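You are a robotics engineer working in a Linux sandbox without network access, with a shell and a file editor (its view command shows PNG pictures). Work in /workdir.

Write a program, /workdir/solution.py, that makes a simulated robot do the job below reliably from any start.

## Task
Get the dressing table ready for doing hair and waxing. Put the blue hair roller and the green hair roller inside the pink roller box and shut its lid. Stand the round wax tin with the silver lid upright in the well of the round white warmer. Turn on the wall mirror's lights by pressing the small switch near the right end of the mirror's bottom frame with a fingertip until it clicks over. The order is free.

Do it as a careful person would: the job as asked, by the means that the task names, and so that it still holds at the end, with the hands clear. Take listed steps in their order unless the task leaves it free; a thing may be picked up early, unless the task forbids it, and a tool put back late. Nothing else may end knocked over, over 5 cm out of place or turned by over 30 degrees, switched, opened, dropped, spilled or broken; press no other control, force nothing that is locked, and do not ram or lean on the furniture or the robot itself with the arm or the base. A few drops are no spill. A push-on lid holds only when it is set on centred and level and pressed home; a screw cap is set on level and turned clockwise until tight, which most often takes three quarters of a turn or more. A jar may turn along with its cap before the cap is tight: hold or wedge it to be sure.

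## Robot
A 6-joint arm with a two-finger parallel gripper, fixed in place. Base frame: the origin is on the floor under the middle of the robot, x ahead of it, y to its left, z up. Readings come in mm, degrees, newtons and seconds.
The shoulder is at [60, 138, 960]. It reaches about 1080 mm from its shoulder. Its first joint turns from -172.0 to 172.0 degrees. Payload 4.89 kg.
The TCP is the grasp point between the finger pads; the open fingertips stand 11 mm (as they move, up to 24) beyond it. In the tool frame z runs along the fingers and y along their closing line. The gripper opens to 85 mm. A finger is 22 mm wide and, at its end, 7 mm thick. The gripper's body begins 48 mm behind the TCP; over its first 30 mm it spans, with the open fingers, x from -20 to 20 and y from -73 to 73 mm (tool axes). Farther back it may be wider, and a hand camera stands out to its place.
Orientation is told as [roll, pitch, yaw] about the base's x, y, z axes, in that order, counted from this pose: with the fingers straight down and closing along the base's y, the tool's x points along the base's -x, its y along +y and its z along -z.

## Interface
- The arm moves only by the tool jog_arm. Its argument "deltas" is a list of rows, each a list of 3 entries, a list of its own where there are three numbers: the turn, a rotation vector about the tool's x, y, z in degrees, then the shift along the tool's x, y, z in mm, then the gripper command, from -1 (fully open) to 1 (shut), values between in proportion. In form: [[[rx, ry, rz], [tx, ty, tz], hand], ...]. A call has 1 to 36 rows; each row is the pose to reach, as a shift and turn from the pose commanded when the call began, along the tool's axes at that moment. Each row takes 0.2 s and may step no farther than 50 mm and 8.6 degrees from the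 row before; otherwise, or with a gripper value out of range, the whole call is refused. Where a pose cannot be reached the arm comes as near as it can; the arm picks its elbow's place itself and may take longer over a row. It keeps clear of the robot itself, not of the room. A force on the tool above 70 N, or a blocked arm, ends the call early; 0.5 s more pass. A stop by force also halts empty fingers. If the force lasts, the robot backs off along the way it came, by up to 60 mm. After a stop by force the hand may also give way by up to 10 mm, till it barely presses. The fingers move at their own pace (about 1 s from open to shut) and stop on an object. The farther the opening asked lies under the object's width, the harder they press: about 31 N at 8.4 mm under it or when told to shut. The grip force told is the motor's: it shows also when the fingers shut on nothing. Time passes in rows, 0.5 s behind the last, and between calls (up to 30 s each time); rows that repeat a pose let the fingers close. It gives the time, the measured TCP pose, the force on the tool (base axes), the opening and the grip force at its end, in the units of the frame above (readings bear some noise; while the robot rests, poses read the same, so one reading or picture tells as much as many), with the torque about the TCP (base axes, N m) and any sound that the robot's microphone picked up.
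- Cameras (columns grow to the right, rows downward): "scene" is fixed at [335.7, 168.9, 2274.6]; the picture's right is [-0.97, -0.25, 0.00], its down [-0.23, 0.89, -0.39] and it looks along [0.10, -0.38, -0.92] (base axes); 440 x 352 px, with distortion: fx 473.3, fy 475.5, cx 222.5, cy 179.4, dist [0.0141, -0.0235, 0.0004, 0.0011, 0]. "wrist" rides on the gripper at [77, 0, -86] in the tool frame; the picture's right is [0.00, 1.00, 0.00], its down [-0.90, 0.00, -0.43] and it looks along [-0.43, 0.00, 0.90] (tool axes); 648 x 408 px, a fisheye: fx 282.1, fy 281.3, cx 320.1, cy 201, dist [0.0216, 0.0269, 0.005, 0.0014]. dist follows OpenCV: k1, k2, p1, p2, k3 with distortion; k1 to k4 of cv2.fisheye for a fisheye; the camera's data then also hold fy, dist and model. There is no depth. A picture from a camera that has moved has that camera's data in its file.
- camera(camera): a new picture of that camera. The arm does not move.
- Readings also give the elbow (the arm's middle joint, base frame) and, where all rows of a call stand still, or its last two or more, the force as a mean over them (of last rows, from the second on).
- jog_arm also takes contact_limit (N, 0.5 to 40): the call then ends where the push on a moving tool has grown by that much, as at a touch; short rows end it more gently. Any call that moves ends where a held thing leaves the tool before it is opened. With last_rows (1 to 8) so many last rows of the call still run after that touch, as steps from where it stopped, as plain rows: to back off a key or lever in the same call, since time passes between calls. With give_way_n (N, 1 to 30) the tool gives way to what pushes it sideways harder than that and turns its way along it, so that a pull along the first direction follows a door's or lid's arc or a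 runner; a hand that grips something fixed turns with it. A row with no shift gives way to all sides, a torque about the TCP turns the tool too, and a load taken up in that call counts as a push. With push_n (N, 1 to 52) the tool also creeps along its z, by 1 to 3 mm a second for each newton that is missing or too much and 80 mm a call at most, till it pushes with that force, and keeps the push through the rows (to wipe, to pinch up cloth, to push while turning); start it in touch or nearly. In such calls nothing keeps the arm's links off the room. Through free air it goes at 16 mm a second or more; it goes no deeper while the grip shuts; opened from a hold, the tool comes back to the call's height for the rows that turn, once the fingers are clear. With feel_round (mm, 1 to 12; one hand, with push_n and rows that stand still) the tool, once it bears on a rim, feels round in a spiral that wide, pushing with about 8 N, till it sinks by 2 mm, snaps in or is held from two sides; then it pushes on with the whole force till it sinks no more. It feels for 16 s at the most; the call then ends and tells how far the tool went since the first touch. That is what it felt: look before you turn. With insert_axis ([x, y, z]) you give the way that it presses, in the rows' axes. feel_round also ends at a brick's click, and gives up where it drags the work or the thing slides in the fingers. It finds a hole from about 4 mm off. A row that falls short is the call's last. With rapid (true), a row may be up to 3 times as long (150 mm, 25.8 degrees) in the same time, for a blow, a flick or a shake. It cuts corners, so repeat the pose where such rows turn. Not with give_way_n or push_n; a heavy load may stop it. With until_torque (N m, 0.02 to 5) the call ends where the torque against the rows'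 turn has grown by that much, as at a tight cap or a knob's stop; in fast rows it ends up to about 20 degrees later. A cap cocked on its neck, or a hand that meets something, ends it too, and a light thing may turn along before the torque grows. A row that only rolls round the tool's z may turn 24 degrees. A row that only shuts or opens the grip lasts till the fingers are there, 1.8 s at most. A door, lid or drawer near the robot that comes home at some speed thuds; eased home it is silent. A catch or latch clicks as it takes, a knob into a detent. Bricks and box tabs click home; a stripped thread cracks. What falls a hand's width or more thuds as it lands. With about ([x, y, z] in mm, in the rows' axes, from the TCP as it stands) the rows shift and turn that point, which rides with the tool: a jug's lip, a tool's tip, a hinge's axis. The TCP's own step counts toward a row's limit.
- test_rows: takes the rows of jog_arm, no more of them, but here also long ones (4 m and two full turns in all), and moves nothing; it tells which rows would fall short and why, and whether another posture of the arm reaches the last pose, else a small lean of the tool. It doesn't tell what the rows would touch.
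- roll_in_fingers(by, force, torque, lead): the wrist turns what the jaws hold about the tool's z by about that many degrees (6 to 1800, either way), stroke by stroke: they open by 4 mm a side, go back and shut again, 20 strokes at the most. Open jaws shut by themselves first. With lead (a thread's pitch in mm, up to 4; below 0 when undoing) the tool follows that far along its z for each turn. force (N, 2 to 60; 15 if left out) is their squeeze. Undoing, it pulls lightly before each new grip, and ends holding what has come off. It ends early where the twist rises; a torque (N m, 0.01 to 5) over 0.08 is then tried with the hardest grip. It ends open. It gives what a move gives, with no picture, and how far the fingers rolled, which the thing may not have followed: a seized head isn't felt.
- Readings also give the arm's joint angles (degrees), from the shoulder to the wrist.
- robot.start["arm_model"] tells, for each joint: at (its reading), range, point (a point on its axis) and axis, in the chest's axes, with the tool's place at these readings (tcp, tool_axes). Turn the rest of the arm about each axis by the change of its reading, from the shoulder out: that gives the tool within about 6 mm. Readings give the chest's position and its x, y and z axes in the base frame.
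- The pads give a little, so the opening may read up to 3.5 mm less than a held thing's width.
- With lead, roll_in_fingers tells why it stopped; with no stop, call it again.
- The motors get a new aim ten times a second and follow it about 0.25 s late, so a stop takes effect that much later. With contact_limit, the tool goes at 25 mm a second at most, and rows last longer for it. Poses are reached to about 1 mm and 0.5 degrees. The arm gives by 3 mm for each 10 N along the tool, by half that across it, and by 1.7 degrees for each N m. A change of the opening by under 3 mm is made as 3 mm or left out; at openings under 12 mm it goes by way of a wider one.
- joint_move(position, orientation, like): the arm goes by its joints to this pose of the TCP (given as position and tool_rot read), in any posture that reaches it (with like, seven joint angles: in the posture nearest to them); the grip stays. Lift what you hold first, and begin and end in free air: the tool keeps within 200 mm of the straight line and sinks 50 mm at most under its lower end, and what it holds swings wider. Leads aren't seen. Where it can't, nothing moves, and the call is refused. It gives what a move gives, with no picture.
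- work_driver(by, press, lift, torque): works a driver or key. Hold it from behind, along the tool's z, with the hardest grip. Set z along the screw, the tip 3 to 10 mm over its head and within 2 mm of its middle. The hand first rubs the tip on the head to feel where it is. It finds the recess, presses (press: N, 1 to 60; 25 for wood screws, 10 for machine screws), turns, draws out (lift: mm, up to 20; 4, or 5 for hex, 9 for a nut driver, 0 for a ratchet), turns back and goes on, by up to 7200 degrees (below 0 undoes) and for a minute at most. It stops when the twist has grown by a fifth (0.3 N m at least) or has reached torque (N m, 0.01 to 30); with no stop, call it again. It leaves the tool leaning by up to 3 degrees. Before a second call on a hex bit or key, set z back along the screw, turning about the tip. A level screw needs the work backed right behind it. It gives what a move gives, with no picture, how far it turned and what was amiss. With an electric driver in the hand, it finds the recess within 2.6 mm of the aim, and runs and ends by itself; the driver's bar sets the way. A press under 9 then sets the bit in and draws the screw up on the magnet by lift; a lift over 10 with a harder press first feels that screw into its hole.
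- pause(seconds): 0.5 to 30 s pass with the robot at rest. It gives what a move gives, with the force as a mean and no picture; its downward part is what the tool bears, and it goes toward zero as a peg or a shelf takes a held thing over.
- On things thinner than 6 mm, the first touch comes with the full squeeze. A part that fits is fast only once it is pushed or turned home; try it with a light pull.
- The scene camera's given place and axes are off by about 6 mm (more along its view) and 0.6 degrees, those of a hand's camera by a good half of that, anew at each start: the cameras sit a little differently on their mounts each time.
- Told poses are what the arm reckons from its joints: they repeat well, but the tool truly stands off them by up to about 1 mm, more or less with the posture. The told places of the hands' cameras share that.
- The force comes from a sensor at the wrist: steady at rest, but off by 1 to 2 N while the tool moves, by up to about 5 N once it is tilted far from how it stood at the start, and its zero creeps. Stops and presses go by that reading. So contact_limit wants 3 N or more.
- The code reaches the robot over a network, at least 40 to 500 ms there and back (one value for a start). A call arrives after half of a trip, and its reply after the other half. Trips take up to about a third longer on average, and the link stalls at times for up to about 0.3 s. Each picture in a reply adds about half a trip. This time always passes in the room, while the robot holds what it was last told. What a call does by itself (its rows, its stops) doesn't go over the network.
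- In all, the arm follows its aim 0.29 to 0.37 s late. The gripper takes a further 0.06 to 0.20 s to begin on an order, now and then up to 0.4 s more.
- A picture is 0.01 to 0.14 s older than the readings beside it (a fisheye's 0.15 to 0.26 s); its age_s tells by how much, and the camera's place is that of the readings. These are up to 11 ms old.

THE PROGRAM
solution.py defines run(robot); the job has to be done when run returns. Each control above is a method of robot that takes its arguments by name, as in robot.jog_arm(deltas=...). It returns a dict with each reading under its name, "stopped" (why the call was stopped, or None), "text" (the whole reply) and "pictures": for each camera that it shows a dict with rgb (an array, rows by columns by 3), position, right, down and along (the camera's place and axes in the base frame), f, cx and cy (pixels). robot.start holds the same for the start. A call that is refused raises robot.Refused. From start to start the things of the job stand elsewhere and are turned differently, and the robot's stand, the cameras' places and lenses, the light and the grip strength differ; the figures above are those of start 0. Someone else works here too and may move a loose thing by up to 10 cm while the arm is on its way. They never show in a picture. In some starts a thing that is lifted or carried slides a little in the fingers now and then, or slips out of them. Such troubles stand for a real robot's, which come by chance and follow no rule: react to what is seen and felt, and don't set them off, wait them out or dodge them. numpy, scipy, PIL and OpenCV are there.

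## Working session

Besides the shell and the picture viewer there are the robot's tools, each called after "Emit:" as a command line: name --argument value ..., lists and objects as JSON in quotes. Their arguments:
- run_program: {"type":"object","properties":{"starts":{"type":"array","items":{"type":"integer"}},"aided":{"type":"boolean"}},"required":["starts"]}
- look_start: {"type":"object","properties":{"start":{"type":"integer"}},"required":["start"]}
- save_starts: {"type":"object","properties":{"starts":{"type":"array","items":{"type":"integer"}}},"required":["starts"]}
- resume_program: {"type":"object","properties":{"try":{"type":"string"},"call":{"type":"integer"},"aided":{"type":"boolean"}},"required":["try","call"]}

Start 0 reads:
clock: 0.0
position: [454.5, 133.3, 1267.4]
tool_rot: [-0.1, 0.0, 0.0]
ft_force: [0.0, 0.0, 0.0]
wrist_torque: [0.0, 0.0, 0.0]
grip_width: 85.1
grip_force: 0.1
joint angles: [-0.1, -10.2, 0.0, 80.6, 70.5, 90.1, -0.1]
elbow: [-14.9, 7.0, 1378.0]
chest position: [0.0, -0.2, 960.3]
chest axes: [[1.0, 0.0002, 0.0], [-0.0002, 1.0, 0.0], [0.0, 0.0, 1.0]]
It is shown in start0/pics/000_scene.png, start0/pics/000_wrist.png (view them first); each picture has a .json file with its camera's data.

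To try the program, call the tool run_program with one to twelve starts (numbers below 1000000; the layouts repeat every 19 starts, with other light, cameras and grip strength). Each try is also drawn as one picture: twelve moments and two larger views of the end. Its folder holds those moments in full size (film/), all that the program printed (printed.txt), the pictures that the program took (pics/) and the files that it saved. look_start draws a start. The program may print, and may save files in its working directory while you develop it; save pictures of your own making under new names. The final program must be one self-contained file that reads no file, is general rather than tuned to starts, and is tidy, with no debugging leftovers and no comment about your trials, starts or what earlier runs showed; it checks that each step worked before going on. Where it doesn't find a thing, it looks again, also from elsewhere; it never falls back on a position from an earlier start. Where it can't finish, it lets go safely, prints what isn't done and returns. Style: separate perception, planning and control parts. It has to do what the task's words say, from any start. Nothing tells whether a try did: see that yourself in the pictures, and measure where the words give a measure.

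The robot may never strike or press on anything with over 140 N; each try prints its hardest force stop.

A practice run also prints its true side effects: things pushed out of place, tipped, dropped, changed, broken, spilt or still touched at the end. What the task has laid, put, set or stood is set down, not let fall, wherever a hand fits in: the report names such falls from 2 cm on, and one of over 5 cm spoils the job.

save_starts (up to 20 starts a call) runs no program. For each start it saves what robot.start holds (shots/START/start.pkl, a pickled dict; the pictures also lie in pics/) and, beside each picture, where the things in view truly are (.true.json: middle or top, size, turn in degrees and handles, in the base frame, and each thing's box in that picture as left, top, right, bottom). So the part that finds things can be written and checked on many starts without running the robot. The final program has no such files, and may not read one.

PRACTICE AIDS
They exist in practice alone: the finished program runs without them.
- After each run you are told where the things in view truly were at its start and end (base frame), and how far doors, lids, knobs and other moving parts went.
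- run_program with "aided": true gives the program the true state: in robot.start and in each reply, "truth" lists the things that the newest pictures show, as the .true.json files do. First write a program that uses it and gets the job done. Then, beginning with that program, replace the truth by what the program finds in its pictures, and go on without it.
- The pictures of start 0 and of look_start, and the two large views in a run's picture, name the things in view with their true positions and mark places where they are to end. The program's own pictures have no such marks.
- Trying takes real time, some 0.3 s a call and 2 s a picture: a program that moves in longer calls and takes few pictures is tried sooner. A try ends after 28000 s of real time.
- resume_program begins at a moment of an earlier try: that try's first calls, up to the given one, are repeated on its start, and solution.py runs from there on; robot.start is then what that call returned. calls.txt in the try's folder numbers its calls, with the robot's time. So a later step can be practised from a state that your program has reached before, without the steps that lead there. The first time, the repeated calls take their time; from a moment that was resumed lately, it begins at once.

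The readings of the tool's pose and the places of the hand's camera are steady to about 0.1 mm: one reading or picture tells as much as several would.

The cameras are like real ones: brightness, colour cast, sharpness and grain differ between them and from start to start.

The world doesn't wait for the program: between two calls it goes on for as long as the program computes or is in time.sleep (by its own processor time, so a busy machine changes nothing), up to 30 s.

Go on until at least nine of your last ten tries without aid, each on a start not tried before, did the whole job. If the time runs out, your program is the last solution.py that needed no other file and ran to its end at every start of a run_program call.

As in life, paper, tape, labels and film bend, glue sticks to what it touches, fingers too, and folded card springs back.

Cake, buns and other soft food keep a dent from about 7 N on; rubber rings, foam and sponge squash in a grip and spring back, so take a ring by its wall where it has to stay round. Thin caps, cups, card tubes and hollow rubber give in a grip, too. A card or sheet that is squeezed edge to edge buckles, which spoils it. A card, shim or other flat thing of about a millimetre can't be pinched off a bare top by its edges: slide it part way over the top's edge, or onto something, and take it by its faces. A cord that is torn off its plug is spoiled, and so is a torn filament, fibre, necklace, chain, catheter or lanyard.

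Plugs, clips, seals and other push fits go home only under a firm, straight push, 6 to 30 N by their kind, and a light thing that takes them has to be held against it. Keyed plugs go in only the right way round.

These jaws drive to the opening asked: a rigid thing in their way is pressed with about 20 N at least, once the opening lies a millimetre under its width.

```bash
cd /workdir; ls -laR . | head -50; cat start0/pics/*.json; nproc; python3 -c "import cv2, scipy, numpy; print(cv2.__version__, scipy.__version__, numpy.__version__)"; pip list 2>/dev/null
```

```text
.:
total 16
drwxr-xr-x  4 agent agent 4096 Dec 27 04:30 .
drwxr-xr-x 22 root  root  4096 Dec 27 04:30 ..
drwxr-xr-x  2 agent agent 4096 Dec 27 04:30 pics
drwxr-xr-x  3 agent agent 4096 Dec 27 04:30 start0

./pics:
total 8
drwxr-xr-x 2 agent agent 4096 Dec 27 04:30 .
drwxr-xr-x 4 agent agent 4096 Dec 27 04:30 ..

./start0:
total 12
drwxr-xr-x 3 agent agent 4096 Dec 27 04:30 .
drwxr-xr-x 4 agent agent 4096 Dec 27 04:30 ..
drwxr-xr-x 2 agent agent 4096 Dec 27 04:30 pics

./start0/pics:
total 628
drwxr-xr-x 2 agent agent   4096 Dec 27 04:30 .
drwxr-xr-x 3 agent agent   4096 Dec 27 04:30 ..
-rw-r--r-- 1 agent agent    275 Jan  1  1970 000_scene.json
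-rw-r--r-- 1 agent agent 240632 Jan  1  1970 000_scene.png
-rw-r--r-- 1 agent agent    265 Jan  1  1970 000_wrist.json
-rw-r--r-- 1 agent agent 381231 Jan  1  1970 000_wrist.png
{"position": [335.7, 168.9, 2274.6], "right": [-0.9694, -0.2454, 0.0], "down": [-0.2255, 0.8906, -0.3949], "along": [0.0969, -0.3828, -0.9187], "f": 473.3, "cx": 222.5, "cy": 179.4, "fy": 475.5, "dist": [0.0141, -0.0235, 0.0004, 0.0011, 0], "model": "radial", "age_s": 0.043}{"position": [377.6, 132.3, 1353.2], "right": [-0.0008, 1.0, -0.0018], "down": [0.9029, 0.0014, 0.43], "along": [0.43, -0.0013, -0.9029], "f": 282.1, "cx": 320.1, "cy": 201.0, "fy": 281.3, "dist": [0.0216, 0.0269, 0.005, 0.0014], "model": "fisheye", "age_s": 0.194}2
4.12.0 1.16.1 2.3.5
```

View /workdir/start0/pics/000_scene.png

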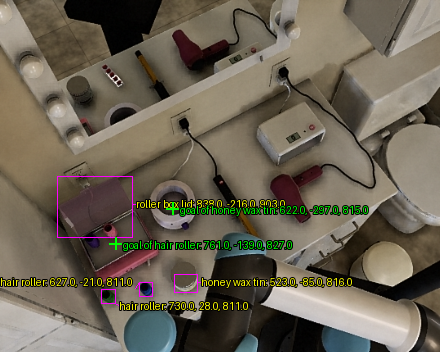

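View /workdir/start0/pics/000_wrist.png

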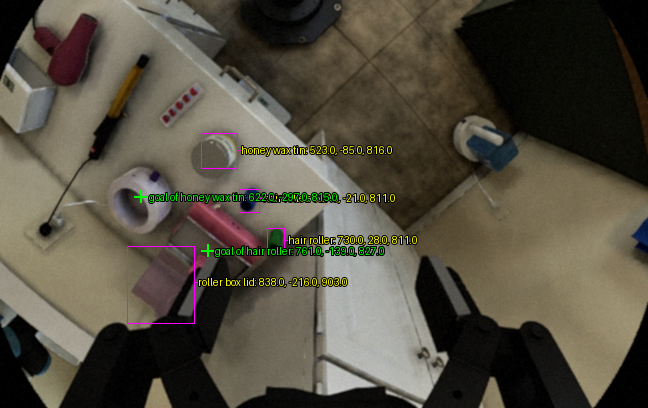

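Emit:
save_starts --starts '[0,1,2,3,4,5,6,7,8,9,10,11,12,13,14,15,16,17,18]'

```text
shots/0: start.pkl, pics/000_scene.true.json, pics/000_wrist.true.json
shots/1: start.pkl, pics/000_scene.true.json, pics/000_wrist.true.json
shots/2: start.pkl, pics/000_scene.true.json, pics/000_wrist.true.json
shots/3: start.pkl, pics/000_scene.true.json, pics/000_wrist.true.json
shots/4: start.pkl, pics/000_scene.true.json, pics/000_wrist.true.json
shots/5: start.pkl, pics/000_scene.true.json, pics/000_wrist.true.json
shots/6: start.pkl, pics/000_scene.true.json, pics/000_wrist.true.json
shots/7: start.pkl, pics/000_scene.true.json, pics/000_wrist.true.json
shots/8: start.pkl, pics/000_scene.true.json, pics/000_wrist.true.json
shots/9: start.pkl, pics/000_scene.true.json, pics/000_wrist.true.json
shots/10: start.pkl, pics/000_scene.true.json, pics/000_wrist.true.json
shots/11: start.pkl, pics/000_scene.true.json, pics/000_wrist.true.json
shots/12: start.pkl, pics/000_scene.true.json, pics/000_wrist.true.json
shots/13: start.pkl, pics/000_scene.true.json, pics/000_wrist.true.json
shots/14: start.pkl, pics/000_scene.true.json, pics/000_wrist.true.json
shots/15: start.pkl, pics/000_scene.true.json, pics/000_wrist.true.json
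shots/16: start.pkl, pics/000_scene.true.json, pics/000_wrist.true.json
shots/17: start.pkl, pics/000_scene.true.json, pics/000_wrist.true.json
shots/18: start.pkl, pics/000_scene.true.json, pics/000_wrist.true.json
```

Emit:
look_start --start 1

```text
clock: 0.0
position: [175.0, 346.1, 1314.5]
tool_rot: [0.0, 0.0, 0.0]
ft_force: [0.0, 0.0, 0.0]
wrist_torque: [0.0, 0.0, 0.0]
grip_width: 85.3
grip_force: 0.1
joint angles: [50.1, -14.5, 0.0, 76.3, 61.8, 90.0, 50.1]
elbow: [-14.2, -77.1, 1372.1]
chest position: [0.0, 0.0, 960.1]
chest axes: [[1.0, -0.0002, 0.0], [0.0002, 1.0, 0.0], [0.0, 0.0, 1.0]]
pictures: runs/002_start1/pics/000_scene.png, runs/002_start1/pics/000_wrist.png
```

```bash
cd /workdir; ls shots/0 shots/0/pics; cat shots/0/pics/*.true.json; python3 -c "
import pickle
d=pickle.load(open('shots/0/start.pkl','rb'))
for k,v in d.items():
    if k=='pictures':
        for c,p in v.items():
            print(c,{a:(b if a!='rgb' else b.shape) for a,b in p.items()})
    else: print(k,v)
"
```

```text
shots/0:
pics
start.pkl

shots/0/pics:
000_scene.json
000_scene.png
000_scene.true.json
000_wrist.json
000_wrist.png
000_wrist.true.json
{"time_s": 0.0, "things": [{"name": "hair roller", "centre": [627.0, -21.0, 811.0], "size": [32.0, 32.0, 62.0], "yaw": -131.0, "tilt": 0, "foot_top_z": [780.0, 842.0], "box": [139, 282, 152, 296]}, {"name": "roller box", "top": [761.0, -139.0, 827.0], "size": [176.0, 110.0], "yaw": -135.0}, {"name": "hair roller", "centre": [730.0, 28.0, 811.0], "size": [32.0, 32.0, 62.0], "yaw": -155.0, "tilt": 0, "foot_top_z": [780.0, 842.0], "box": [101, 289, 115, 303]}, {"name": "roller box lid", "centre": [838.0, -216.0, 903.0], "handles": [[855.0, -232.0, 969.0]], "moves": "turns", "axis": [0.71, 0.71, 0.0], "pivot": [805.0, -183.0, 846.0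], "now": 100.0, "shut_open": [0.0, 100.0], "box": [57, 176, 132, 237]}, {"name": "honey wax tin", "centre": [523.0, -85.0, 816.0], "size": [76.0, 76.0, 72.0], "yaw": -135.0, "tilt": 0, "foot_top_z": [780.0, 852.0], "box": [174, 274, 197, 292]}, {"name": "wax warmer well", "top": [622.0, -297.0, 815.0], "size": [90.0, 90.0], "yaw": -135.0}]}{"time_s": 0.0, "things": [{"name": "hair roller", "centre": [627.0, -21.0, 811.0], "size": [32.0, 32.0, 62.0], "yaw": -131.0, "tilt": 0, "foot_top_z": [780.0, 842.0], "box": [239, 189, 259, 212]}, {"name": "roller box", "top": [761.0, -139.0, 827.0], "size": [176.0, 110.0], "yaw": -135.0}, {"name": "hair roller", "centre": [730.0, 28.0, 811.0], "size": [32.0, 32.0, 62.0], "yaw": -155.0, "tilt": 0, "foot_top_z": [780.0, 842.0], "box": [267, 228, 284, 253]}, {"name": "roller box lid", "centre": [838.0, -216.0, 903.0], "handles": [[855.0, -232.0, 969.0]], "moves": "turns", "axis": [0.71, 0.71, 0.0], "pivot": [805.0, -183.0, 846.0], "now": 100.0, "shut_open": [0.0, 100.0], "box": [127, 246, 194, 323]}, {"name": "honey wax tin", "centre": [523.0, -85.0, 816.0], "size": [76.0, 76.0, 72.0], "yaw": -135.0, "tilt": 0, "foot_top_z": [780.0, 852.0], "box": [201, 133, 237, 168]}, {"name": "wax warmer well", "top": [622.0, -297.0, 815.0], "size": [90.0, 90.0], "yaw": -135.0}]}stopped None
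text clock: 0.0
position: [454.5, 133.3, 1267.4]
tool_rot: [-0.1, 0.0, 0.0]
ft_force: [0.0, 0.0, 0.0]
wrist_torque: [0.0, 0.0, 0.0]
grip_width: 85.1
grip_force: 0.1
joint angles: [-0.1, -10.2, 0.0, 80.6, 70.5, 90.1, -0.1]
elbow: [-14.9, 7.0, 1378.0]
chest position: [0.0, -0.2, 960.3]
chest axes: [[1.0, 0.0002, 0.0], [-0.0002, 1.0, 0.0], [0.0, 0.0, 1.0]]
clock 0.0
position [454.5, 133.3, 1267.4]
tool_rot [-0.1, 0.0, 0.0]
ft_force [0.0, 0.0, 0.0]
wrist_torque [0.0, 0.0, 0.0]
grip_width 85.1
grip_force 0.1
joint angles [-0.1, -10.2, 0.0, 80.6, 70.5, 90.1, -0.1]
elbow [-14.9, 7.0, 1378.0]
chest position [0.0, -0.2, 960.3]
chest axes [[1.0, 0.0002, 0.0], [-0.0002, 1.0, 0.0], [0.0, 0.0, 1.0]]
scene {'position': array([ 335.7,  168.9, 2274.6]), 'right': array([-0.9694, -0.2454,  0.    ]), 'down': array([-0.2255,  0.8906, -0.3949]), 'along': array([ 0.0969, -0.3828, -0.9187]), 'f': 473.3, 'cx': 222.5, 'cy': 179.4, 'fy': 475.5, 'dist': array([ 0.0141, -0.0235,  0.0004,  0.0011,  0.    ]), 'model': 'radial', 'age_s': 0.043, 'rgb': (352, 440, 3)}
wrist {'position': array([ 377.6,  132.3, 1353.2]), 'right': array([-8.0e-04,  1.0e+00, -1.8e-03]), 'down': array([0.9029, 0.0014, 0.43  ]), 'along': array([ 0.43  , -0.0013, -0.9029]), 'f': 282.1, 'cx': 320.1, 'cy': 201.0, 'fy': 281.3, 'dist': array([0.0216, 0.0269, 0.005 , 0.0014]), 'model': 'fisheye', 'age_s': 0.194, 'rgb': (408, 648, 3)}
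arm_model {'at': [-0.08, -10.2, 0.0, 80.63, 70.47, 90.07, -0.1], 'range': [[-170.0, 170.0], [-95.0, 112.0], [0.0, 0.0], [2.0, 164.0], [-66.0, 273.0], [-170.0, 170.0], [-175.0, 175.0]], 'point': [[60.0, 0.0, 0.0], [60.2, 138.0, 0.0], [60.2, 138.0, 0.0], [-15.2, 7.1, 418.3], [354.2, 6.6, 549.5], [354.3, 133.6, 549.5], [454.4, 133.4, 449.6]], 'axis': [[0.0, 0.0, 1.0], [0.0013, 1.0, 0.0], [0.0, 0.0, 0.0], [0.0013, 1.0, 0.0], [-0.0013, -1.0, 0.0], [-1.0, 0.0013, -0.0005], [0.0005, -0.0012, -1.0]], 'slides': [False, False, False, False, False, False, False], 'tcp': [454.4, 133.2, 307.5], 'tool_axes': [[-1.0, -0.0004, -0.0005], [-0.0004, 1.0, -0.0012], [0.0005, -0.0012, -1.0]]}
```

View /workdir/runs/002_start1/pics/000_scene.png

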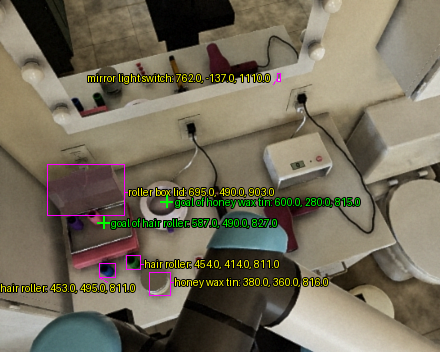

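View /workdir/runs/002_start1/pics/000_wrist.png

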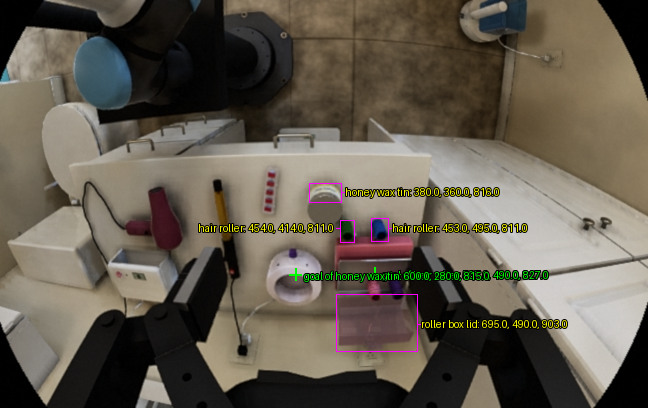

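```bash
cd /workdir; cat > summ.py <<'E'
import json,pickle,sys,numpy as np
for s in range(19):
    d=pickle.load(open(f'shots/{s}/start.pkl','rb'))
    print('==',s,d['position'],d['tool_rot'],d['joint angles'],d['chest position'], d['arm_model']['point'][1])
    p=d['pictures']['scene']; print('  cam',p['position'],p['along'],p['f'],p['rgb'].shape, d['pictures']['wrist']['f'],d['pictures']['wrist']['rgb'].shape)
    seen=set()
    for c in ('scene','wrist'):
        for t in json.load(open(f'shots/{s}/pics/000_{c}.true.json'))['things']:
            t=dict(t); t.pop('box',None)
            k=json.dumps(t)
            if k in seen: continue
            seen.add(k); print('   ',c[0],' '.join(f'{v}' if a=='name' else f'{a}={v}' for a,v in t.items()))
E
python3 summ.py
```

```text
== 0 [454.5, 133.3, 1267.4] [-0.1, 0.0, 0.0] [-0.1, -10.2, 0.0, 80.6, 70.5, 90.1, -0.1] [0.0, -0.2, 960.3] [60.2, 138.0, 0.0]
  cam [ 335.7  168.9 2274.6] [ 0.0969 -0.3828 -0.9187] 473.3 (352, 440, 3) 282.1 (408, 648, 3)
    s hair roller centre=[627.0, -21.0, 811.0] size=[32.0, 32.0, 62.0] yaw=-131.0 tilt=0 foot_top_z=[780.0, 842.0]
    s roller box top=[761.0, -139.0, 827.0] size=[176.0, 110.0] yaw=-135.0
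    s hair roller centre=[730.0, 28.0, 811.0] size=[32.0, 32.0, 62.0] yaw=-155.0 tilt=0 foot_top_z=[780.0, 842.0]
    s roller box lid centre=[838.0, -216.0, 903.0] handles=[[855.0, -232.0, 969.0]] moves=turns axis=[0.71, 0.71, 0.0] pivot=[805.0, -183.0, 846.0] now=100.0 shut_open=[0.0, 100.0]
    s honey wax tin centre=[523.0, -85.0, 816.0] size=[76.0, 76.0, 72.0] yaw=-135.0 tilt=0 foot_top_z=[780.0, 852.0]
    s wax warmer well top=[622.0, -297.0, 815.0] size=[90.0, 90.0] yaw=-135.0
== 1 [175.0, 346.1, 1314.5] [0.0, 0.0, 0.0] [50.1, -14.5, 0.0, 76.3, 61.8, 90.0, 50.1] [0.0, 0.0, 960.1] [-45.8, 88.6, 0.0]
  cam [ 138.7  231.2 1950.1] [ 0.3899 -0.1202 -0.913 ] 367.1 (352, 440, 3) 282.1 (408, 648, 3)
    s hair roller centre=[453.0, 495.0, 811.0] size=[32.0, 32.0, 62.0] yaw=-142.0 tilt=0 foot_top_z=[780.0, 842.0]
    s roller box top=[587.0, 490.0, 827.0] size=[176.0, 110.0] yaw=-90.0
    s hair roller centre=[454.0, 414.0, 811.0] size=[32.0, 32.0, 62.0] yaw=-103.0 tilt=0 foot_top_z=[780.0, 842.0]
    s roller box lid centre=[695.0, 490.0, 903.0] handles=[[719.0, 490.0, 969.0]] moves=turns axis=[0.0, 1.0, 0.0] pivot=[649.0, 490.0, 846.0] now=100.0 shut_open=[0.0, 100.0]
    s honey wax tin centre=[380.0, 360.0, 816.0] size=[76.0, 76.0, 72.0] yaw=-90.0 tilt=0 foot_top_z=[780.0, 852.0]
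    s wax warmer well top=[600.0, 280.0, 815.0] size=[90.0, 90.0] yaw=-90.0
    s mirror light switch centre=[762.0, -137.0, 1110.0] handles=[[756.0, -135.0, 1110.0]] moves=turns axis=[0.0, 0.0, 1.0] pivot=[770.0, -140.0, 1110.0] now=-0.0 shut_open=[0.0, 40.0]
== 2 [436.3, 186.4, 1254.2] [0.0, -0.1, 0.0] [7.7, -10.3, 0.0, 82.8, 72.6, 90.0, 7.7] [-0.0, 0.2, 960.0] [41.4, 136.7, 0.0]
  cam [ 484.1  131.8 1951.4] [ 0.0253 -0.4181 -0.908 ] 309.7 (352, 440, 3) 282.1 (408, 648, 3)
    s hair roller centre=[600.0, 98.0, 811.0] size=[32.0, 32.0, 62.0] yaw=-1.0 tilt=0 foot_top_z=[780.0, 842.0]
    s roller box top=[797.0, -103.0, 827.0] size=[176.0, 110.0] yaw=-135.0
    s hair roller centre=[636.0, 6.0, 811.0] size=[32.0, 32.0, 62.0] yaw=166.0 tilt=0 foot_top_z=[780.0, 842.0]
    s roller box lid centre=[873.0, -180.0, 903.0] handles=[[890.0, -197.0, 969.0]] moves=turns axis=[0.71, 0.71, 0.0] pivot=[841.0, -148.0, 846.0] now=100.0 shut_open=[0.0, 100.0]
    s honey wax tin centre=[559.0, -49.0, 816.0] size=[76.0, 76.0, 72.0] yaw=-135.0 tilt=0 foot_top_z=[780.0, 852.0]
    s wax warmer well top=[658.0, -262.0, 815.0] size=[90.0, 90.0] yaw=-135.0
== 3 [187.5, 339.8, 1290.3] [0.0, 0.0, 0.1] [47.8, -16.2, 0.0, 81.4, 65.2, 90.0, 47.7] [0.0, -0.2, 960.0] [-42.2, 92.7, 0.0]
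  cam [ 244.6   92.3 1977.8] [ 0.3268  0.0576 -0.9433] 389.5 (352, 440, 3) 282.1 (408, 648, 3)
    s hair roller centre=[447.0, 528.0, 811.0] size=[32.0, 32.0, 62.0] yaw=177.0 tilt=0 foot_top_z=[780.0, 842.0]
    s roller box top=[587.0, 540.0, 827.0] size=[176.0, 110.0] yaw=-90.0
    s hair roller centre=[483.0, 383.0, 811.0] size=[32.0, 32.0, 62.0] yaw=-58.0 tilt=0 foot_top_z=[780.0, 842.0]
    s roller box lid centre=[695.0, 540.0, 903.0] handles=[[719.0, 540.0, 969.0]] moves=turns axis=[0.0, 1.0, 0.0] pivot=[649.0, 540.0, 846.0] now=100.0 shut_open=[0.0, 100.0]
    s honey wax tin centre=[380.0, 410.0, 816.0] size=[76.0, 76.0, 72.0] yaw=-90.0 tilt=0 foot_top_z=[780.0, 852.0]
    s wax warmer well top=[600.0, 330.0, 815.0] size=[90.0, 90.0] yaw=-90.0
    s mirror light switch centre=[762.0, -87.0, 1110.0] handles=[[756.0, -85.0, 1110.0]] moves=turns axis=[0.0, 0.0, 1.0] pivot=[770.0, -90.0, 1110.0] now=-0.0 shut_open=[0.0, 40.0]
== 4 [369.1, -297.6, 1295.3] [0.0, 0.0, 0.1] [-62.1, -7.1, 0.0, 73.7, 66.6, 90.0, -62.2] [0.2, 0.1, 960.1] [182.0, 64.5, 0.0]
  cam [ 369.4 -207.3 2002.2] [ 0.0512 -0.1003 -0.9936] 296.1 (352, 440, 3) 282.1 (408, 648, 3)
    s hair roller centre=[745.0, -35.0, 811.0] size=[32.0, 32.0, 62.0] yaw=-140.0 tilt=0 foot_top_z=[780.0, 842.0]
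    s roller box top=[797.0, -174.0, 827.0] size=[176.0, 110.0] yaw=-135.0
    s hair roller centre=[515.0, -49.0, 811.0] size=[32.0, 32.0, 62.0] yaw=70.0 tilt=0 foot_top_z=[780.0, 842.0]
    s roller box lid centre=[874.0, -251.0, 903.0] handles=[[890.0, -268.0, 969.0]] moves=turns axis=[0.71, 0.71, 0.0] pivot=[841.0, -218.0, 846.0] now=100.0 shut_open=[0.0, 100.0]
    s honey wax tin centre=[559.0, -120.0, 816.0] size=[76.0, 76.0, 72.0] yaw=-135.0 tilt=0 foot_top_z=[780.0, 852.0]
    s wax warmer well top=[658.0, -332.0, 815.0] size=[90.0, 90.0] yaw=-135.0
    s mirror light switch centre=[477.0, -741.0, 1110.0] handles=[[475.0, -736.0, 1110.0]] moves=turns axis=[0.0, 0.0, 1.0] pivot=[481.0, -749.0, 1110.0] now=-0.0 shut_open=[0.0, 40.0]
== 5 [382.6, -65.2, 1338.8] [0.0, -0.1, -0.1] [-35.5, -17.4, 0.0, 74.1, 56.8, 90.0, -35.4] [-0.1, 0.1, 960.1] [140.1, 112.4, 0.0]
  cam [ 285.3  147.6 1996.1] [ 0.1725  0.0171 -0.9849] 366.1 (352, 440, 3) 282.1 (408, 648, 3)
    s hair roller centre=[367.0, 522.0, 811.0] size=[32.0, 32.0, 62.0] yaw=-167.0 tilt=0 foot_top_z=[780.0, 842.0]
    s roller box top=[587.0, 440.0, 827.0] size=[176.0, 110.0] yaw=-90.0
    s hair roller centre=[329.0, 387.0, 811.0] size=[32.0, 32.0, 62.0] yaw=-179.0 tilt=0 foot_top_z=[780.0, 842.0]
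    s roller box lid centre=[695.0, 440.0, 903.0] handles=[[719.0, 440.0, 969.0]] moves=turns axis=[0.0, 1.0, 0.0] pivot=[649.0, 440.0, 846.0] now=100.0 shut_open=[0.0, 100.0]
    s honey wax tin centre=[380.0, 310.0, 816.0] size=[76.0, 76.0, 72.0] yaw=-90.0 tilt=0 foot_top_z=[780.0, 852.0]
    s wax warmer well top=[600.0, 230.0, 815.0] size=[90.0, 90.0] yaw=-90.0
    s mirror light switch centre=[762.0, -187.0, 1110.0] handles=[[756.0, -185.0, 1110.0]] moves=turns axis=[0.0, 0.0, 1.0] pivot=[770.0, -190.0, 1110.0] now=-0.0 shut_open=[0.0, 40.0]
== 6 [337.0, -385.5, 1287.4] [0.0, 0.0, 0.0] [-70.7, -1.2, 0.0, 69.6, 68.4, 90.0, -70.7] [-0.1, -0.1, 960.1] [190.3, 45.6, 0.0]
  cam [ 299.5 -284.1 1994.4] [ 0.2054 -0.0615 -0.9767] 395.5 (352, 440, 3) 282.1 (408, 648, 3)
    s hair roller centre=[711.0, -13.0, 811.0] size=[32.0, 32.0, 62.0] yaw=92.0 tilt=0 foot_top_z=[780.0, 842.0]
    s roller box top=[797.0, -174.0, 827.0] size=[176.0, 110.0] yaw=-135.0
    s hair roller centre=[529.0, -34.0, 811.0] size=[32.0, 32.0, 62.0] yaw=-76.0 tilt=0 foot_top_z=[780.0, 842.0]
    s roller box lid centre=[874.0, -251.0, 903.0] handles=[[890.0, -268.0, 969.0]] moves=turns axis=[0.71, 0.71, 0.0] pivot=[841.0, -218.0, 846.0] now=100.0 shut_open=[0.0, 100.0]
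    s honey wax tin centre=[559.0, -120.0, 816.0] size=[76.0, 76.0, 72.0] yaw=-135.0 tilt=0 foot_top_z=[780.0, 852.0]
    s wax warmer well top=[658.0, -332.0, 815.0] size=[90.0, 90.0] yaw=-135.0
    s mirror light switch centre=[477.0, -741.0, 1110.0] handles=[[475.0, -736.0, 1110.0]] moves=turns axis=[0.0, 0.0, 1.0] pivot=[481.0, -749.0, 1110.0] now=-0.0 shut_open=[0.0, 40.0]
== 7 [376.7, 93.1, 1324.4] [0.0, 0.0, -0.1] [-7.6, -18.4, 0.0, 77.2, 58.9, 90.0, -7.4] [0.0, -0.2, 960.0] [78.2, 136.8, 0.0]
  cam [ 554.2  159.4 1942.7] [-0.0064 -0.4297 -0.903 ] 311.9 (352, 440, 3) 282.1 (408, 648, 3)
    s hair roller centre=[721.0, 91.0, 811.0] size=[32.0, 32.0, 62.0] yaw=55.0 tilt=0 foot_top_z=[780.0, 842.0]
    s roller box top=[832.0, -68.0, 827.0] size=[176.0, 110.0] yaw=-135.0
    s hair roller centre=[738.0, 34.0, 811.0] size=[32.0, 32.0, 62.0] yaw=-18.0 tilt=0 foot_top_z=[780.0, 842.0]
    s roller box lid centre=[909.0, -145.0, 903.0] handles=[[926.0, -162.0, 969.0]] moves=turns axis=[0.71, 0.71, 0.0] pivot=[876.0, -112.0, 846.0] now=100.0 shut_open=[0.0, 100.0]
    s honey wax tin centre=[594.0, -14.0, 816.0] size=[76.0, 76.0, 72.0] yaw=-135.0 tilt=0 foot_top_z=[780.0, 852.0]
    s wax warmer well top=[693.0, -226.0, 815.0] size=[90.0, 90.0] yaw=-135.0
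    s mirror light switch centre=[513.0, -635.0, 1110.0] handles=[[510.0, -630.0, 1110.0]] moves=turns axis=[0.0, 0.0, 1.0] pivot=[516.0, -643.0, 1110.0] now=-0.0 shut_open=[0.0, 40.0]
== 8 [279.6, -269.1, 1340.1] [0.0, 0.0, 0.0] [-73.5, -14.9, 0.0, 72.3, 57.3, 90.0, -73.5] [-0.1, -0.1, 960.0] [192.3, 39.3, 0.0]
  cam [ 395.2  -93.8 2005.5] [ 0.0271 -0.1596 -0.9868] 280.6 (352, 440, 3) 282.1 (408, 648, 3)
    s hair roller centre=[650.0, 134.0, 811.0] size=[32.0, 32.0, 62.0] yaw=89.0 tilt=0 foot_top_z=[780.0, 842.0]
    s roller box top=[797.0, -103.0, 827.0] size=[176.0, 110.0] yaw=-135.0
    s hair roller centre=[705.0, -13.0, 811.0] size=[32.0, 32.0, 62.0] yaw=46.0 tilt=0 foot_top_z=[780.0, 842.0]
    s roller box lid centre=[873.0, -180.0, 903.0] handles=[[890.0, -197.0, 969.0]] moves=turns axis=[0.71, 0.71, 0.0] pivot=[841.0, -148.0, 846.0] now=100.0 shut_open=[0.0, 100.0]
    s honey wax tin centre=[559.0, -49.0, 816.0] size=[76.0, 76.0, 72.0] yaw=-135.0 tilt=0 foot_top_z=[780.0, 852.0]
    s wax warmer well top=[658.0, -262.0, 815.0] size=[90.0, 90.0] yaw=-135.0
    s mirror light switch centre=[477.0, -671.0, 1110.0] handles=[[475.0, -665.0, 1110.0]] moves=turns axis=[0.0, 0.0, 1.0] pivot=[481.0, -679.0, 1110.0] now=-0.0 shut_open=[0.0, 40.0]
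== 9 [384.9, 49.9, 1287.2] [0.0, -0.1, 0.0] [-15.4, -21.0, 0.0, 85.0, 64.0, 90.0, -15.4] [0.2, 0.1, 959.8] [96.5, 133.1, 0.0]
  cam [ 213.9   77.5 1971. ] [ 0.2704  0.0036 -0.9627] 352.1 (352, 440, 3) 282.1 (408, 648, 3)
    s hair roller centre=[439.0, 508.0, 811.0] size=[32.0, 32.0, 62.0] yaw=-79.0 tilt=0 foot_top_z=[780.0, 842.0]
    s roller box top=[587.0, 440.0, 827.0] size=[176.0, 110.0] yaw=-90.0
    s hair roller centre=[435.0, 387.0, 811.0] size=[32.0, 32.0, 62.0] yaw=-176.0 tilt=0 foot_top_z=[780.0, 842.0]
    s roller box lid centre=[695.0, 440.0, 903.0] handles=[[719.0, 440.0, 969.0]] moves=turns axis=[0.0, 1.0, 0.0] pivot=[649.0, 440.0, 846.0] now=100.0 shut_open=[0.0, 100.0]
    s honey wax tin centre=[380.0, 310.0, 816.0] size=[76.0, 76.0, 72.0] yaw=-90.0 tilt=0 foot_top_z=[780.0, 852.0]
    s wax warmer well top=[600.0, 230.0, 815.0] size=[90.0, 90.0] yaw=-90.0
== 10 [376.0, 96.6, 1349.3] [0.1, 0.0, 0.1] [-7.0, -16.4, 0.0, 71.6, 55.2, 89.9, -7.1] [-0.0, -0.2, 960.1] [76.8, 137.0, 0.0]
  cam [ 372.7   32.9 1965.2] [ 0.0893 -0.3704 -0.9246] 330.4 (352, 440, 3) 282.1 (408, 648, 3)
    s hair roller centre=[640.0, 84.0, 811.0] size=[32.0, 32.0, 62.0] yaw=-40.0 tilt=0 foot_top_z=[780.0, 842.0]
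    s roller box top=[761.0, -139.0, 827.0] size=[176.0, 110.0] yaw=-135.0
    s hair roller centre=[559.0, 31.0, 811.0] size=[32.0, 32.0, 62.0] yaw=-167.0 tilt=0 foot_top_z=[780.0, 842.0]
    s roller box lid centre=[838.0, -216.0, 903.0] handles=[[855.0, -232.0, 969.0]] moves=turns axis=[0.71, 0.71, 0.0] pivot=[805.0, -183.0, 846.0] now=100.0 shut_open=[0.0, 100.0]
    s honey wax tin centre=[523.0, -85.0, 816.0] size=[76.0, 76.0, 72.0] yaw=-135.0 tilt=0 foot_top_z=[780.0, 852.0]
    s wax warmer well top=[622.0, -297.0, 815.0] size=[90.0, 90.0] yaw=-135.0
== 11 [387.9, 14.4, 1325.8] [0.0, 0.0, 0.0] [-21.6, -18.5, 0.0, 77.0, 58.5, 90.0, -21.6] [0.0, -0.0, 960.0] [110.8, 128.3, 0.0]
  cam [ 455.1  100.6 1934.9] [ 0.0195 -0.4163 -0.909 ] 290.7 (352, 440, 3) 282.1 (408, 648, 3)
    s hair roller centre=[590.0, -38.0, 811.0] size=[32.0, 32.0, 62.0] yaw=74.0 tilt=0 foot_top_z=[780.0, 842.0]
    s roller box top=[761.0, -139.0, 827.0] size=[176.0, 110.0] yaw=-135.0
    s hair roller centre=[604.0, 31.0, 811.0] size=[32.0, 32.0, 62.0] yaw=-150.0 tilt=0 foot_top_z=[780.0, 842.0]
    s roller box lid centre=[838.0, -216.0, 903.0] handles=[[855.0, -232.0, 969.0]] moves=turns axis=[0.71, 0.71, 0.0] pivot=[805.0, -183.0, 846.0] now=100.0 shut_open=[0.0, 100.0]
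    s honey wax tin centre=[523.0, -85.0, 816.0] size=[76.0, 76.0, 72.0] yaw=-135.0 tilt=0 foot_top_z=[780.0, 852.0]
    s wax warmer well top=[622.0, -297.0, 815.0] size=[90.0, 90.0] yaw=-135.0
== 12 [393.9, -265.6, 1273.8] [0.0, 0.0, 0.0] [-56.8, -8.5, 0.0, 78.2, 69.7, 90.0, -56.8] [0.1, -0.0, 960.1] [175.5, 75.6, 0.0]
  cam [ 336.1  -86.7 1997.6] [ 0.08   -0.1814 -0.9801] 305.4 (352, 440, 3) 282.1 (408, 648, 3)
    s hair roller centre=[650.0, 12.0, 811.0] size=[32.0, 32.0, 62.0] yaw=29.0 tilt=0 foot_top_z=[780.0, 842.0]
    s roller box top=[797.0, -103.0, 827.0] size=[176.0, 110.0] yaw=-135.0
    s hair roller centre=[521.0, 14.0, 811.0] size=[32.0, 32.0, 62.0] yaw=-147.0 tilt=0 foot_top_z=[780.0, 842.0]
    s roller box lid centre=[873.0, -180.0, 903.0] handles=[[890.0, -197.0, 969.0]] moves=turns axis=[0.71, 0.71, 0.0] pivot=[841.0, -148.0, 846.0] now=100.0 shut_open=[0.0, 100.0]
    s honey wax tin centre=[559.0, -49.0, 816.0] size=[76.0, 76.0, 72.0] yaw=-135.0 tilt=0 foot_top_z=[780.0, 852.0]
    s wax warmer well top=[658.0, -262.0, 815.0] size=[90.0, 90.0] yaw=-135.0
    s mirror light switch centre=[477.0, -671.0, 1110.0] handles=[[475.0, -665.0, 1110.0]] moves=turns axis=[0.0, 0.0, 1.0] pivot=[481.0, -679.0, 1110.0] now=-0.0 shut_open=[0.0, 40.0]
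== 13 [339.7, 187.5, 1279.2] [0.0, -0.1, 0.0] [10.4, -20.4, 0.0, 85.9, 65.6, 90.0, 10.5] [-0.2, 0.0, 959.7] [35.0, 135.7, 0.0]
  cam [ 129.4  223.3 1972.1] [ 0.3129 -0.0948 -0.9451] 303.2 (352, 440, 3) 282.1 (408, 648, 3)
    s hair roller centre=[307.0, 559.0, 811.0] size=[32.0, 32.0, 62.0] yaw=19.0 tilt=0 foot_top_z=[780.0, 842.0]
    s roller box top=[587.0, 490.0, 827.0] size=[176.0, 110.0] yaw=-90.0
    s hair roller centre=[455.0, 510.0, 811.0] size=[32.0, 32.0, 62.0] yaw=-26.0 tilt=0 foot_top_z=[780.0, 842.0]
    s roller box lid centre=[695.0, 490.0, 903.0] handles=[[719.0, 490.0, 969.0]] moves=turns axis=[0.0, 1.0, 0.0] pivot=[649.0, 490.0, 846.0] now=100.0 shut_open=[0.0, 100.0]
    s honey wax tin centre=[380.0, 360.0, 816.0] size=[76.0, 76.0, 72.0] yaw=-90.0 tilt=0 foot_top_z=[780.0, 852.0]
    s wax warmer well top=[600.0, 280.0, 815.0] size=[90.0, 90.0] yaw=-90.0
== 14 [466.1, -88.3, 1260.3] [0.0, 0.0, 0.0] [-31.1, -10.6, 0.0, 82.1, 71.5, 90.0, -31.1] [-0.0, 0.2, 960.1] [131.2, 118.2, 0.0]
  cam [ 107.5  545.6 2271.1] [ 0.3421 -0.1974 -0.9187] 467.1 (352, 440, 3) 282.1 (408, 648, 3)
    s hair roller centre=[432.0, 620.0, 811.0] size=[32.0, 32.0, 62.0] yaw=39.0 tilt=0 foot_top_z=[780.0, 842.0]
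    s roller box top=[587.0, 540.0, 827.0] size=[176.0, 110.0] yaw=-90.0
    s hair roller centre=[412.0, 515.0, 811.0] size=[32.0, 32.0, 62.0] yaw=89.0 tilt=0 foot_top_z=[780.0, 842.0]
    s roller box lid centre=[695.0, 540.0, 903.0] handles=[[719.0, 540.0, 969.0]] moves=turns axis=[0.0, 1.0, 0.0] pivot=[649.0, 540.0, 846.0] now=100.0 shut_open=[0.0, 100.0]
    s honey wax tin centre=[380.0, 410.0, 816.0] size=[76.0, 76.0, 72.0] yaw=-90.0 tilt=0 foot_top_z=[780.0, 852.0]
    s wax warmer well top=[600.0, 330.0, 815.0] size=[90.0, 90.0] yaw=-90.0
    s mirror light switch centre=[762.0, -87.0, 1110.0] handles=[[756.0, -85.0, 1110.0]] moves=turns axis=[0.0, 0.0, 1.0] pivot=[770.0, -90.0, 1110.0] now=-0.0 shut_open=[0.0, 40.0]
    s nail lamp key centre=[585.0, -195.0, 872.0] handles=[[585.0, -195.0, 875.0]] moves=slides axis=[0.0, 0.0, -1.0] now=-0.0 shut_open=[0.0, 3.0]
    s hair dryer centre=[420.0, -65.0, 820.0] size=[190.0, 160.0, 80.0] yaw=-90.0 tilt=0 foot_top_z=[780.0, 860.0] handles=[[465.0, -110.0, 800.0]]
== 15 [380.6, -77.2, 1348.5] [0.0, -0.2, 0.0] [-37.6, -16.6, 0.0, 72.0, 55.5, 89.9, -37.6] [0.1, 0.1, 959.8] [144.2, 109.3, 0.0]
  cam [ 218.8  212.5 2268.3] [ 0.1826 -0.3548 -0.9169] 451.9 (352, 440, 3) 282.1 (408, 648, 3)
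    s hair roller centre=[544.0, 36.0, 811.0] size=[32.0, 32.0, 62.0] yaw=30.0 tilt=0 foot_top_z=[780.0, 842.0]
    s roller box top=[797.0, -103.0, 827.0] size=[176.0, 110.0] yaw=-135.0
    s hair roller centre=[609.0, 25.0, 811.0] size=[32.0, 32.0, 62.0] yaw=7.0 tilt=0 foot_top_z=[780.0, 842.0]
    s roller box lid centre=[873.0, -180.0, 903.0] handles=[[890.0, -197.0, 969.0]] moves=turns axis=[0.71, 0.71, 0.0] pivot=[841.0, -148.0, 846.0] now=100.0 shut_open=[0.0, 100.0]
    s honey wax tin centre=[559.0, -49.0, 816.0] size=[76.0, 76.0, 72.0] yaw=-135.0 tilt=0 foot_top_z=[780.0, 852.0]
    s wax warmer well top=[658.0, -262.0, 815.0] size=[90.0, 90.0] yaw=-135.0
    s mirror light switch centre=[477.0, -671.0, 1110.0] handles=[[475.0, -665.0, 1110.0]] moves=turns axis=[0.0, 0.0, 1.0] pivot=[481.0, -679.0, 1110.0] now=-0.0 shut_open=[0.0, 40.0]
== 16 [388.1, -9.4, 1339.0] [0.0, -0.1, 0.0] [-25.8, -17.5, 0.0, 74.2, 56.7, 90.0, -25.8] [-0.1, -0.1, 959.9] [120.0, 124.3, 0.0]
  cam [ 657.2   42.7 1944.1] [-0.1002 -0.3918 -0.9146] 302.8 (352, 440, 3) 282.1 (408, 648, 3)
    s hair roller centre=[719.0, -39.0, 811.0] size=[32.0, 32.0, 62.0] yaw=116.0 tilt=0 foot_top_z=[780.0, 842.0]
    s roller box top=[832.0, -139.0, 827.0] size=[176.0, 110.0] yaw=-135.0
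    s hair roller centre=[698.0, 28.0, 811.0] size=[32.0, 32.0, 62.0] yaw=48.0 tilt=0 foot_top_z=[780.0, 842.0]
    s roller box lid centre=[909.0, -216.0, 903.0] handles=[[926.0, -233.0, 969.0]] moves=turns axis=[0.71, 0.71, 0.0] pivot=[876.0, -183.0, 846.0] now=100.0 shut_open=[0.0, 100.0]
    s honey wax tin centre=[594.0, -85.0, 816.0] size=[76.0, 76.0, 72.0] yaw=-135.0 tilt=0 foot_top_z=[780.0, 852.0]
    s wax warmer well top=[693.0, -297.0, 815.0] size=[90.0, 90.0] yaw=-135.0
    s mirror light switch centre=[512.0, -706.0, 1110.0] handles=[[510.0, -701.0, 1110.0]] moves=turns axis=[0.0, 0.0, 1.0] pivot=[516.0, -714.0, 1110.0] now=-0.0 shut_open=[0.0, 40.0]
== 17 [372.0, 112.7, 1332.5] [0.2, 0.0, 0.1] [-4.1, -17.6, 0.0, 75.3, 57.8, 89.8, -4.2] [0.1, 0.0, 960.0] [69.9, 137.6, 0.0]
  cam [ 481.2  128.5 1951.7] [ 0.0258 -0.4016 -0.9155] 295.1 (352, 440, 3) 282.1 (408, 648, 3)
    s hair roller centre=[738.0, 88.0, 811.0] size=[32.0, 32.0, 62.0] yaw=2.0 tilt=0 foot_top_z=[780.0, 842.0]
    s roller box top=[797.0, -103.0, 827.0] size=[176.0, 110.0] yaw=-135.0
    s hair roller centre=[452.0, -29.0, 811.0] size=[32.0, 32.0, 62.0] yaw=38.0 tilt=0 foot_top_z=[780.0, 842.0]
    s roller box lid centre=[873.0, -180.0, 903.0] handles=[[890.0, -197.0, 969.0]] moves=turns axis=[0.71, 0.71, 0.0] pivot=[841.0, -148.0, 846.0] now=100.0 shut_open=[0.0, 100.0]
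    s honey wax tin centre=[559.0, -49.0, 816.0] size=[76.0, 76.0, 72.0] yaw=-135.0 tilt=0 foot_top_z=[780.0, 852.0]
    s wax warmer well top=[658.0, -262.0, 815.0] size=[90.0, 90.0] yaw=-135.0
== 18 [370.5, -116.2, 1327.8] [-0.1, 0.0, 0.0] [-44.3, -17.9, 0.0, 76.3, 58.4, 90.0, -44.3] [0.0, 0.1, 959.8] [156.4, 98.8, 0.0]
  cam [ 110.7  193.1 1955. ] [ 0.3529 -0.0191 -0.9355] 340.0 (352, 440, 3) 282.1 (408, 648, 3)
    s hair roller centre=[407.0, 394.0, 811.0] size=[32.0, 32.0, 62.0] yaw=-176.0 tilt=0 foot_top_z=[780.0, 842.0]
    s roller box top=[587.0, 440.0, 827.0] size=[176.0, 110.0] yaw=-90.0
    s hair roller centre=[318.0, 511.0, 811.0] size=[32.0, 32.0, 62.0] yaw=104.0 tilt=0 foot_top_z=[780.0, 842.0]
    s roller box lid centre=[695.0, 440.0, 903.0] handles=[[719.0, 440.0, 969.0]] moves=turns axis=[0.0, 1.0, 0.0] pivot=[649.0, 440.0, 846.0] now=100.0 shut_open=[0.0, 100.0]
    s honey wax tin centre=[380.0, 310.0, 816.0] size=[76.0, 76.0, 72.0] yaw=-90.0 tilt=0 foot_top_z=[780.0, 852.0]
    s wax warmer well top=[600.0, 230.0, 815.0] size=[90.0, 90.0] yaw=-90.0
    s mirror light switch centre=[762.0, -187.0, 1110.0] handles=[[756.0, -185.0, 1110.0]] moves=turns axis=[0.0, 0.0, 1.0] pivot=[770.0, -190.0, 1110.0] now=-0.0 shut_open=[0.0, 40.0]
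```

```bash
cd /workdir; mkdir -p v; cat > sheet.py <<'E'
import pickle,numpy as np,cv2
for c,cols,per in (('scene',4,12),('wrist',3,9)):
    ims=[]
    for s in range(19):
        d=pickle.load(open(f'shots/{s}/start.pkl','rb'))
        im=d['pictures'][c]['rgb'][:,:,::-1].copy()
        cv2.putText(im,str(s),(5,20),0,0.7,(0,255,255),2)
        ims.append(im)
    for k in range(0,19,per):
        g=ims[k:k+per]
        while len(g)%cols: g.append(np.zeros_like(g[0]))
        cv2.imwrite(f'v/{c}_{k}.png',np.vstack([np.hstack(g[i:i+cols]) for i in range(0,len(g),cols)]))
E
python3 sheet.py; ls v
```

```text
scene_0.png
scene_12.png
wrist_0.png
wrist_18.png
wrist_9.png
```

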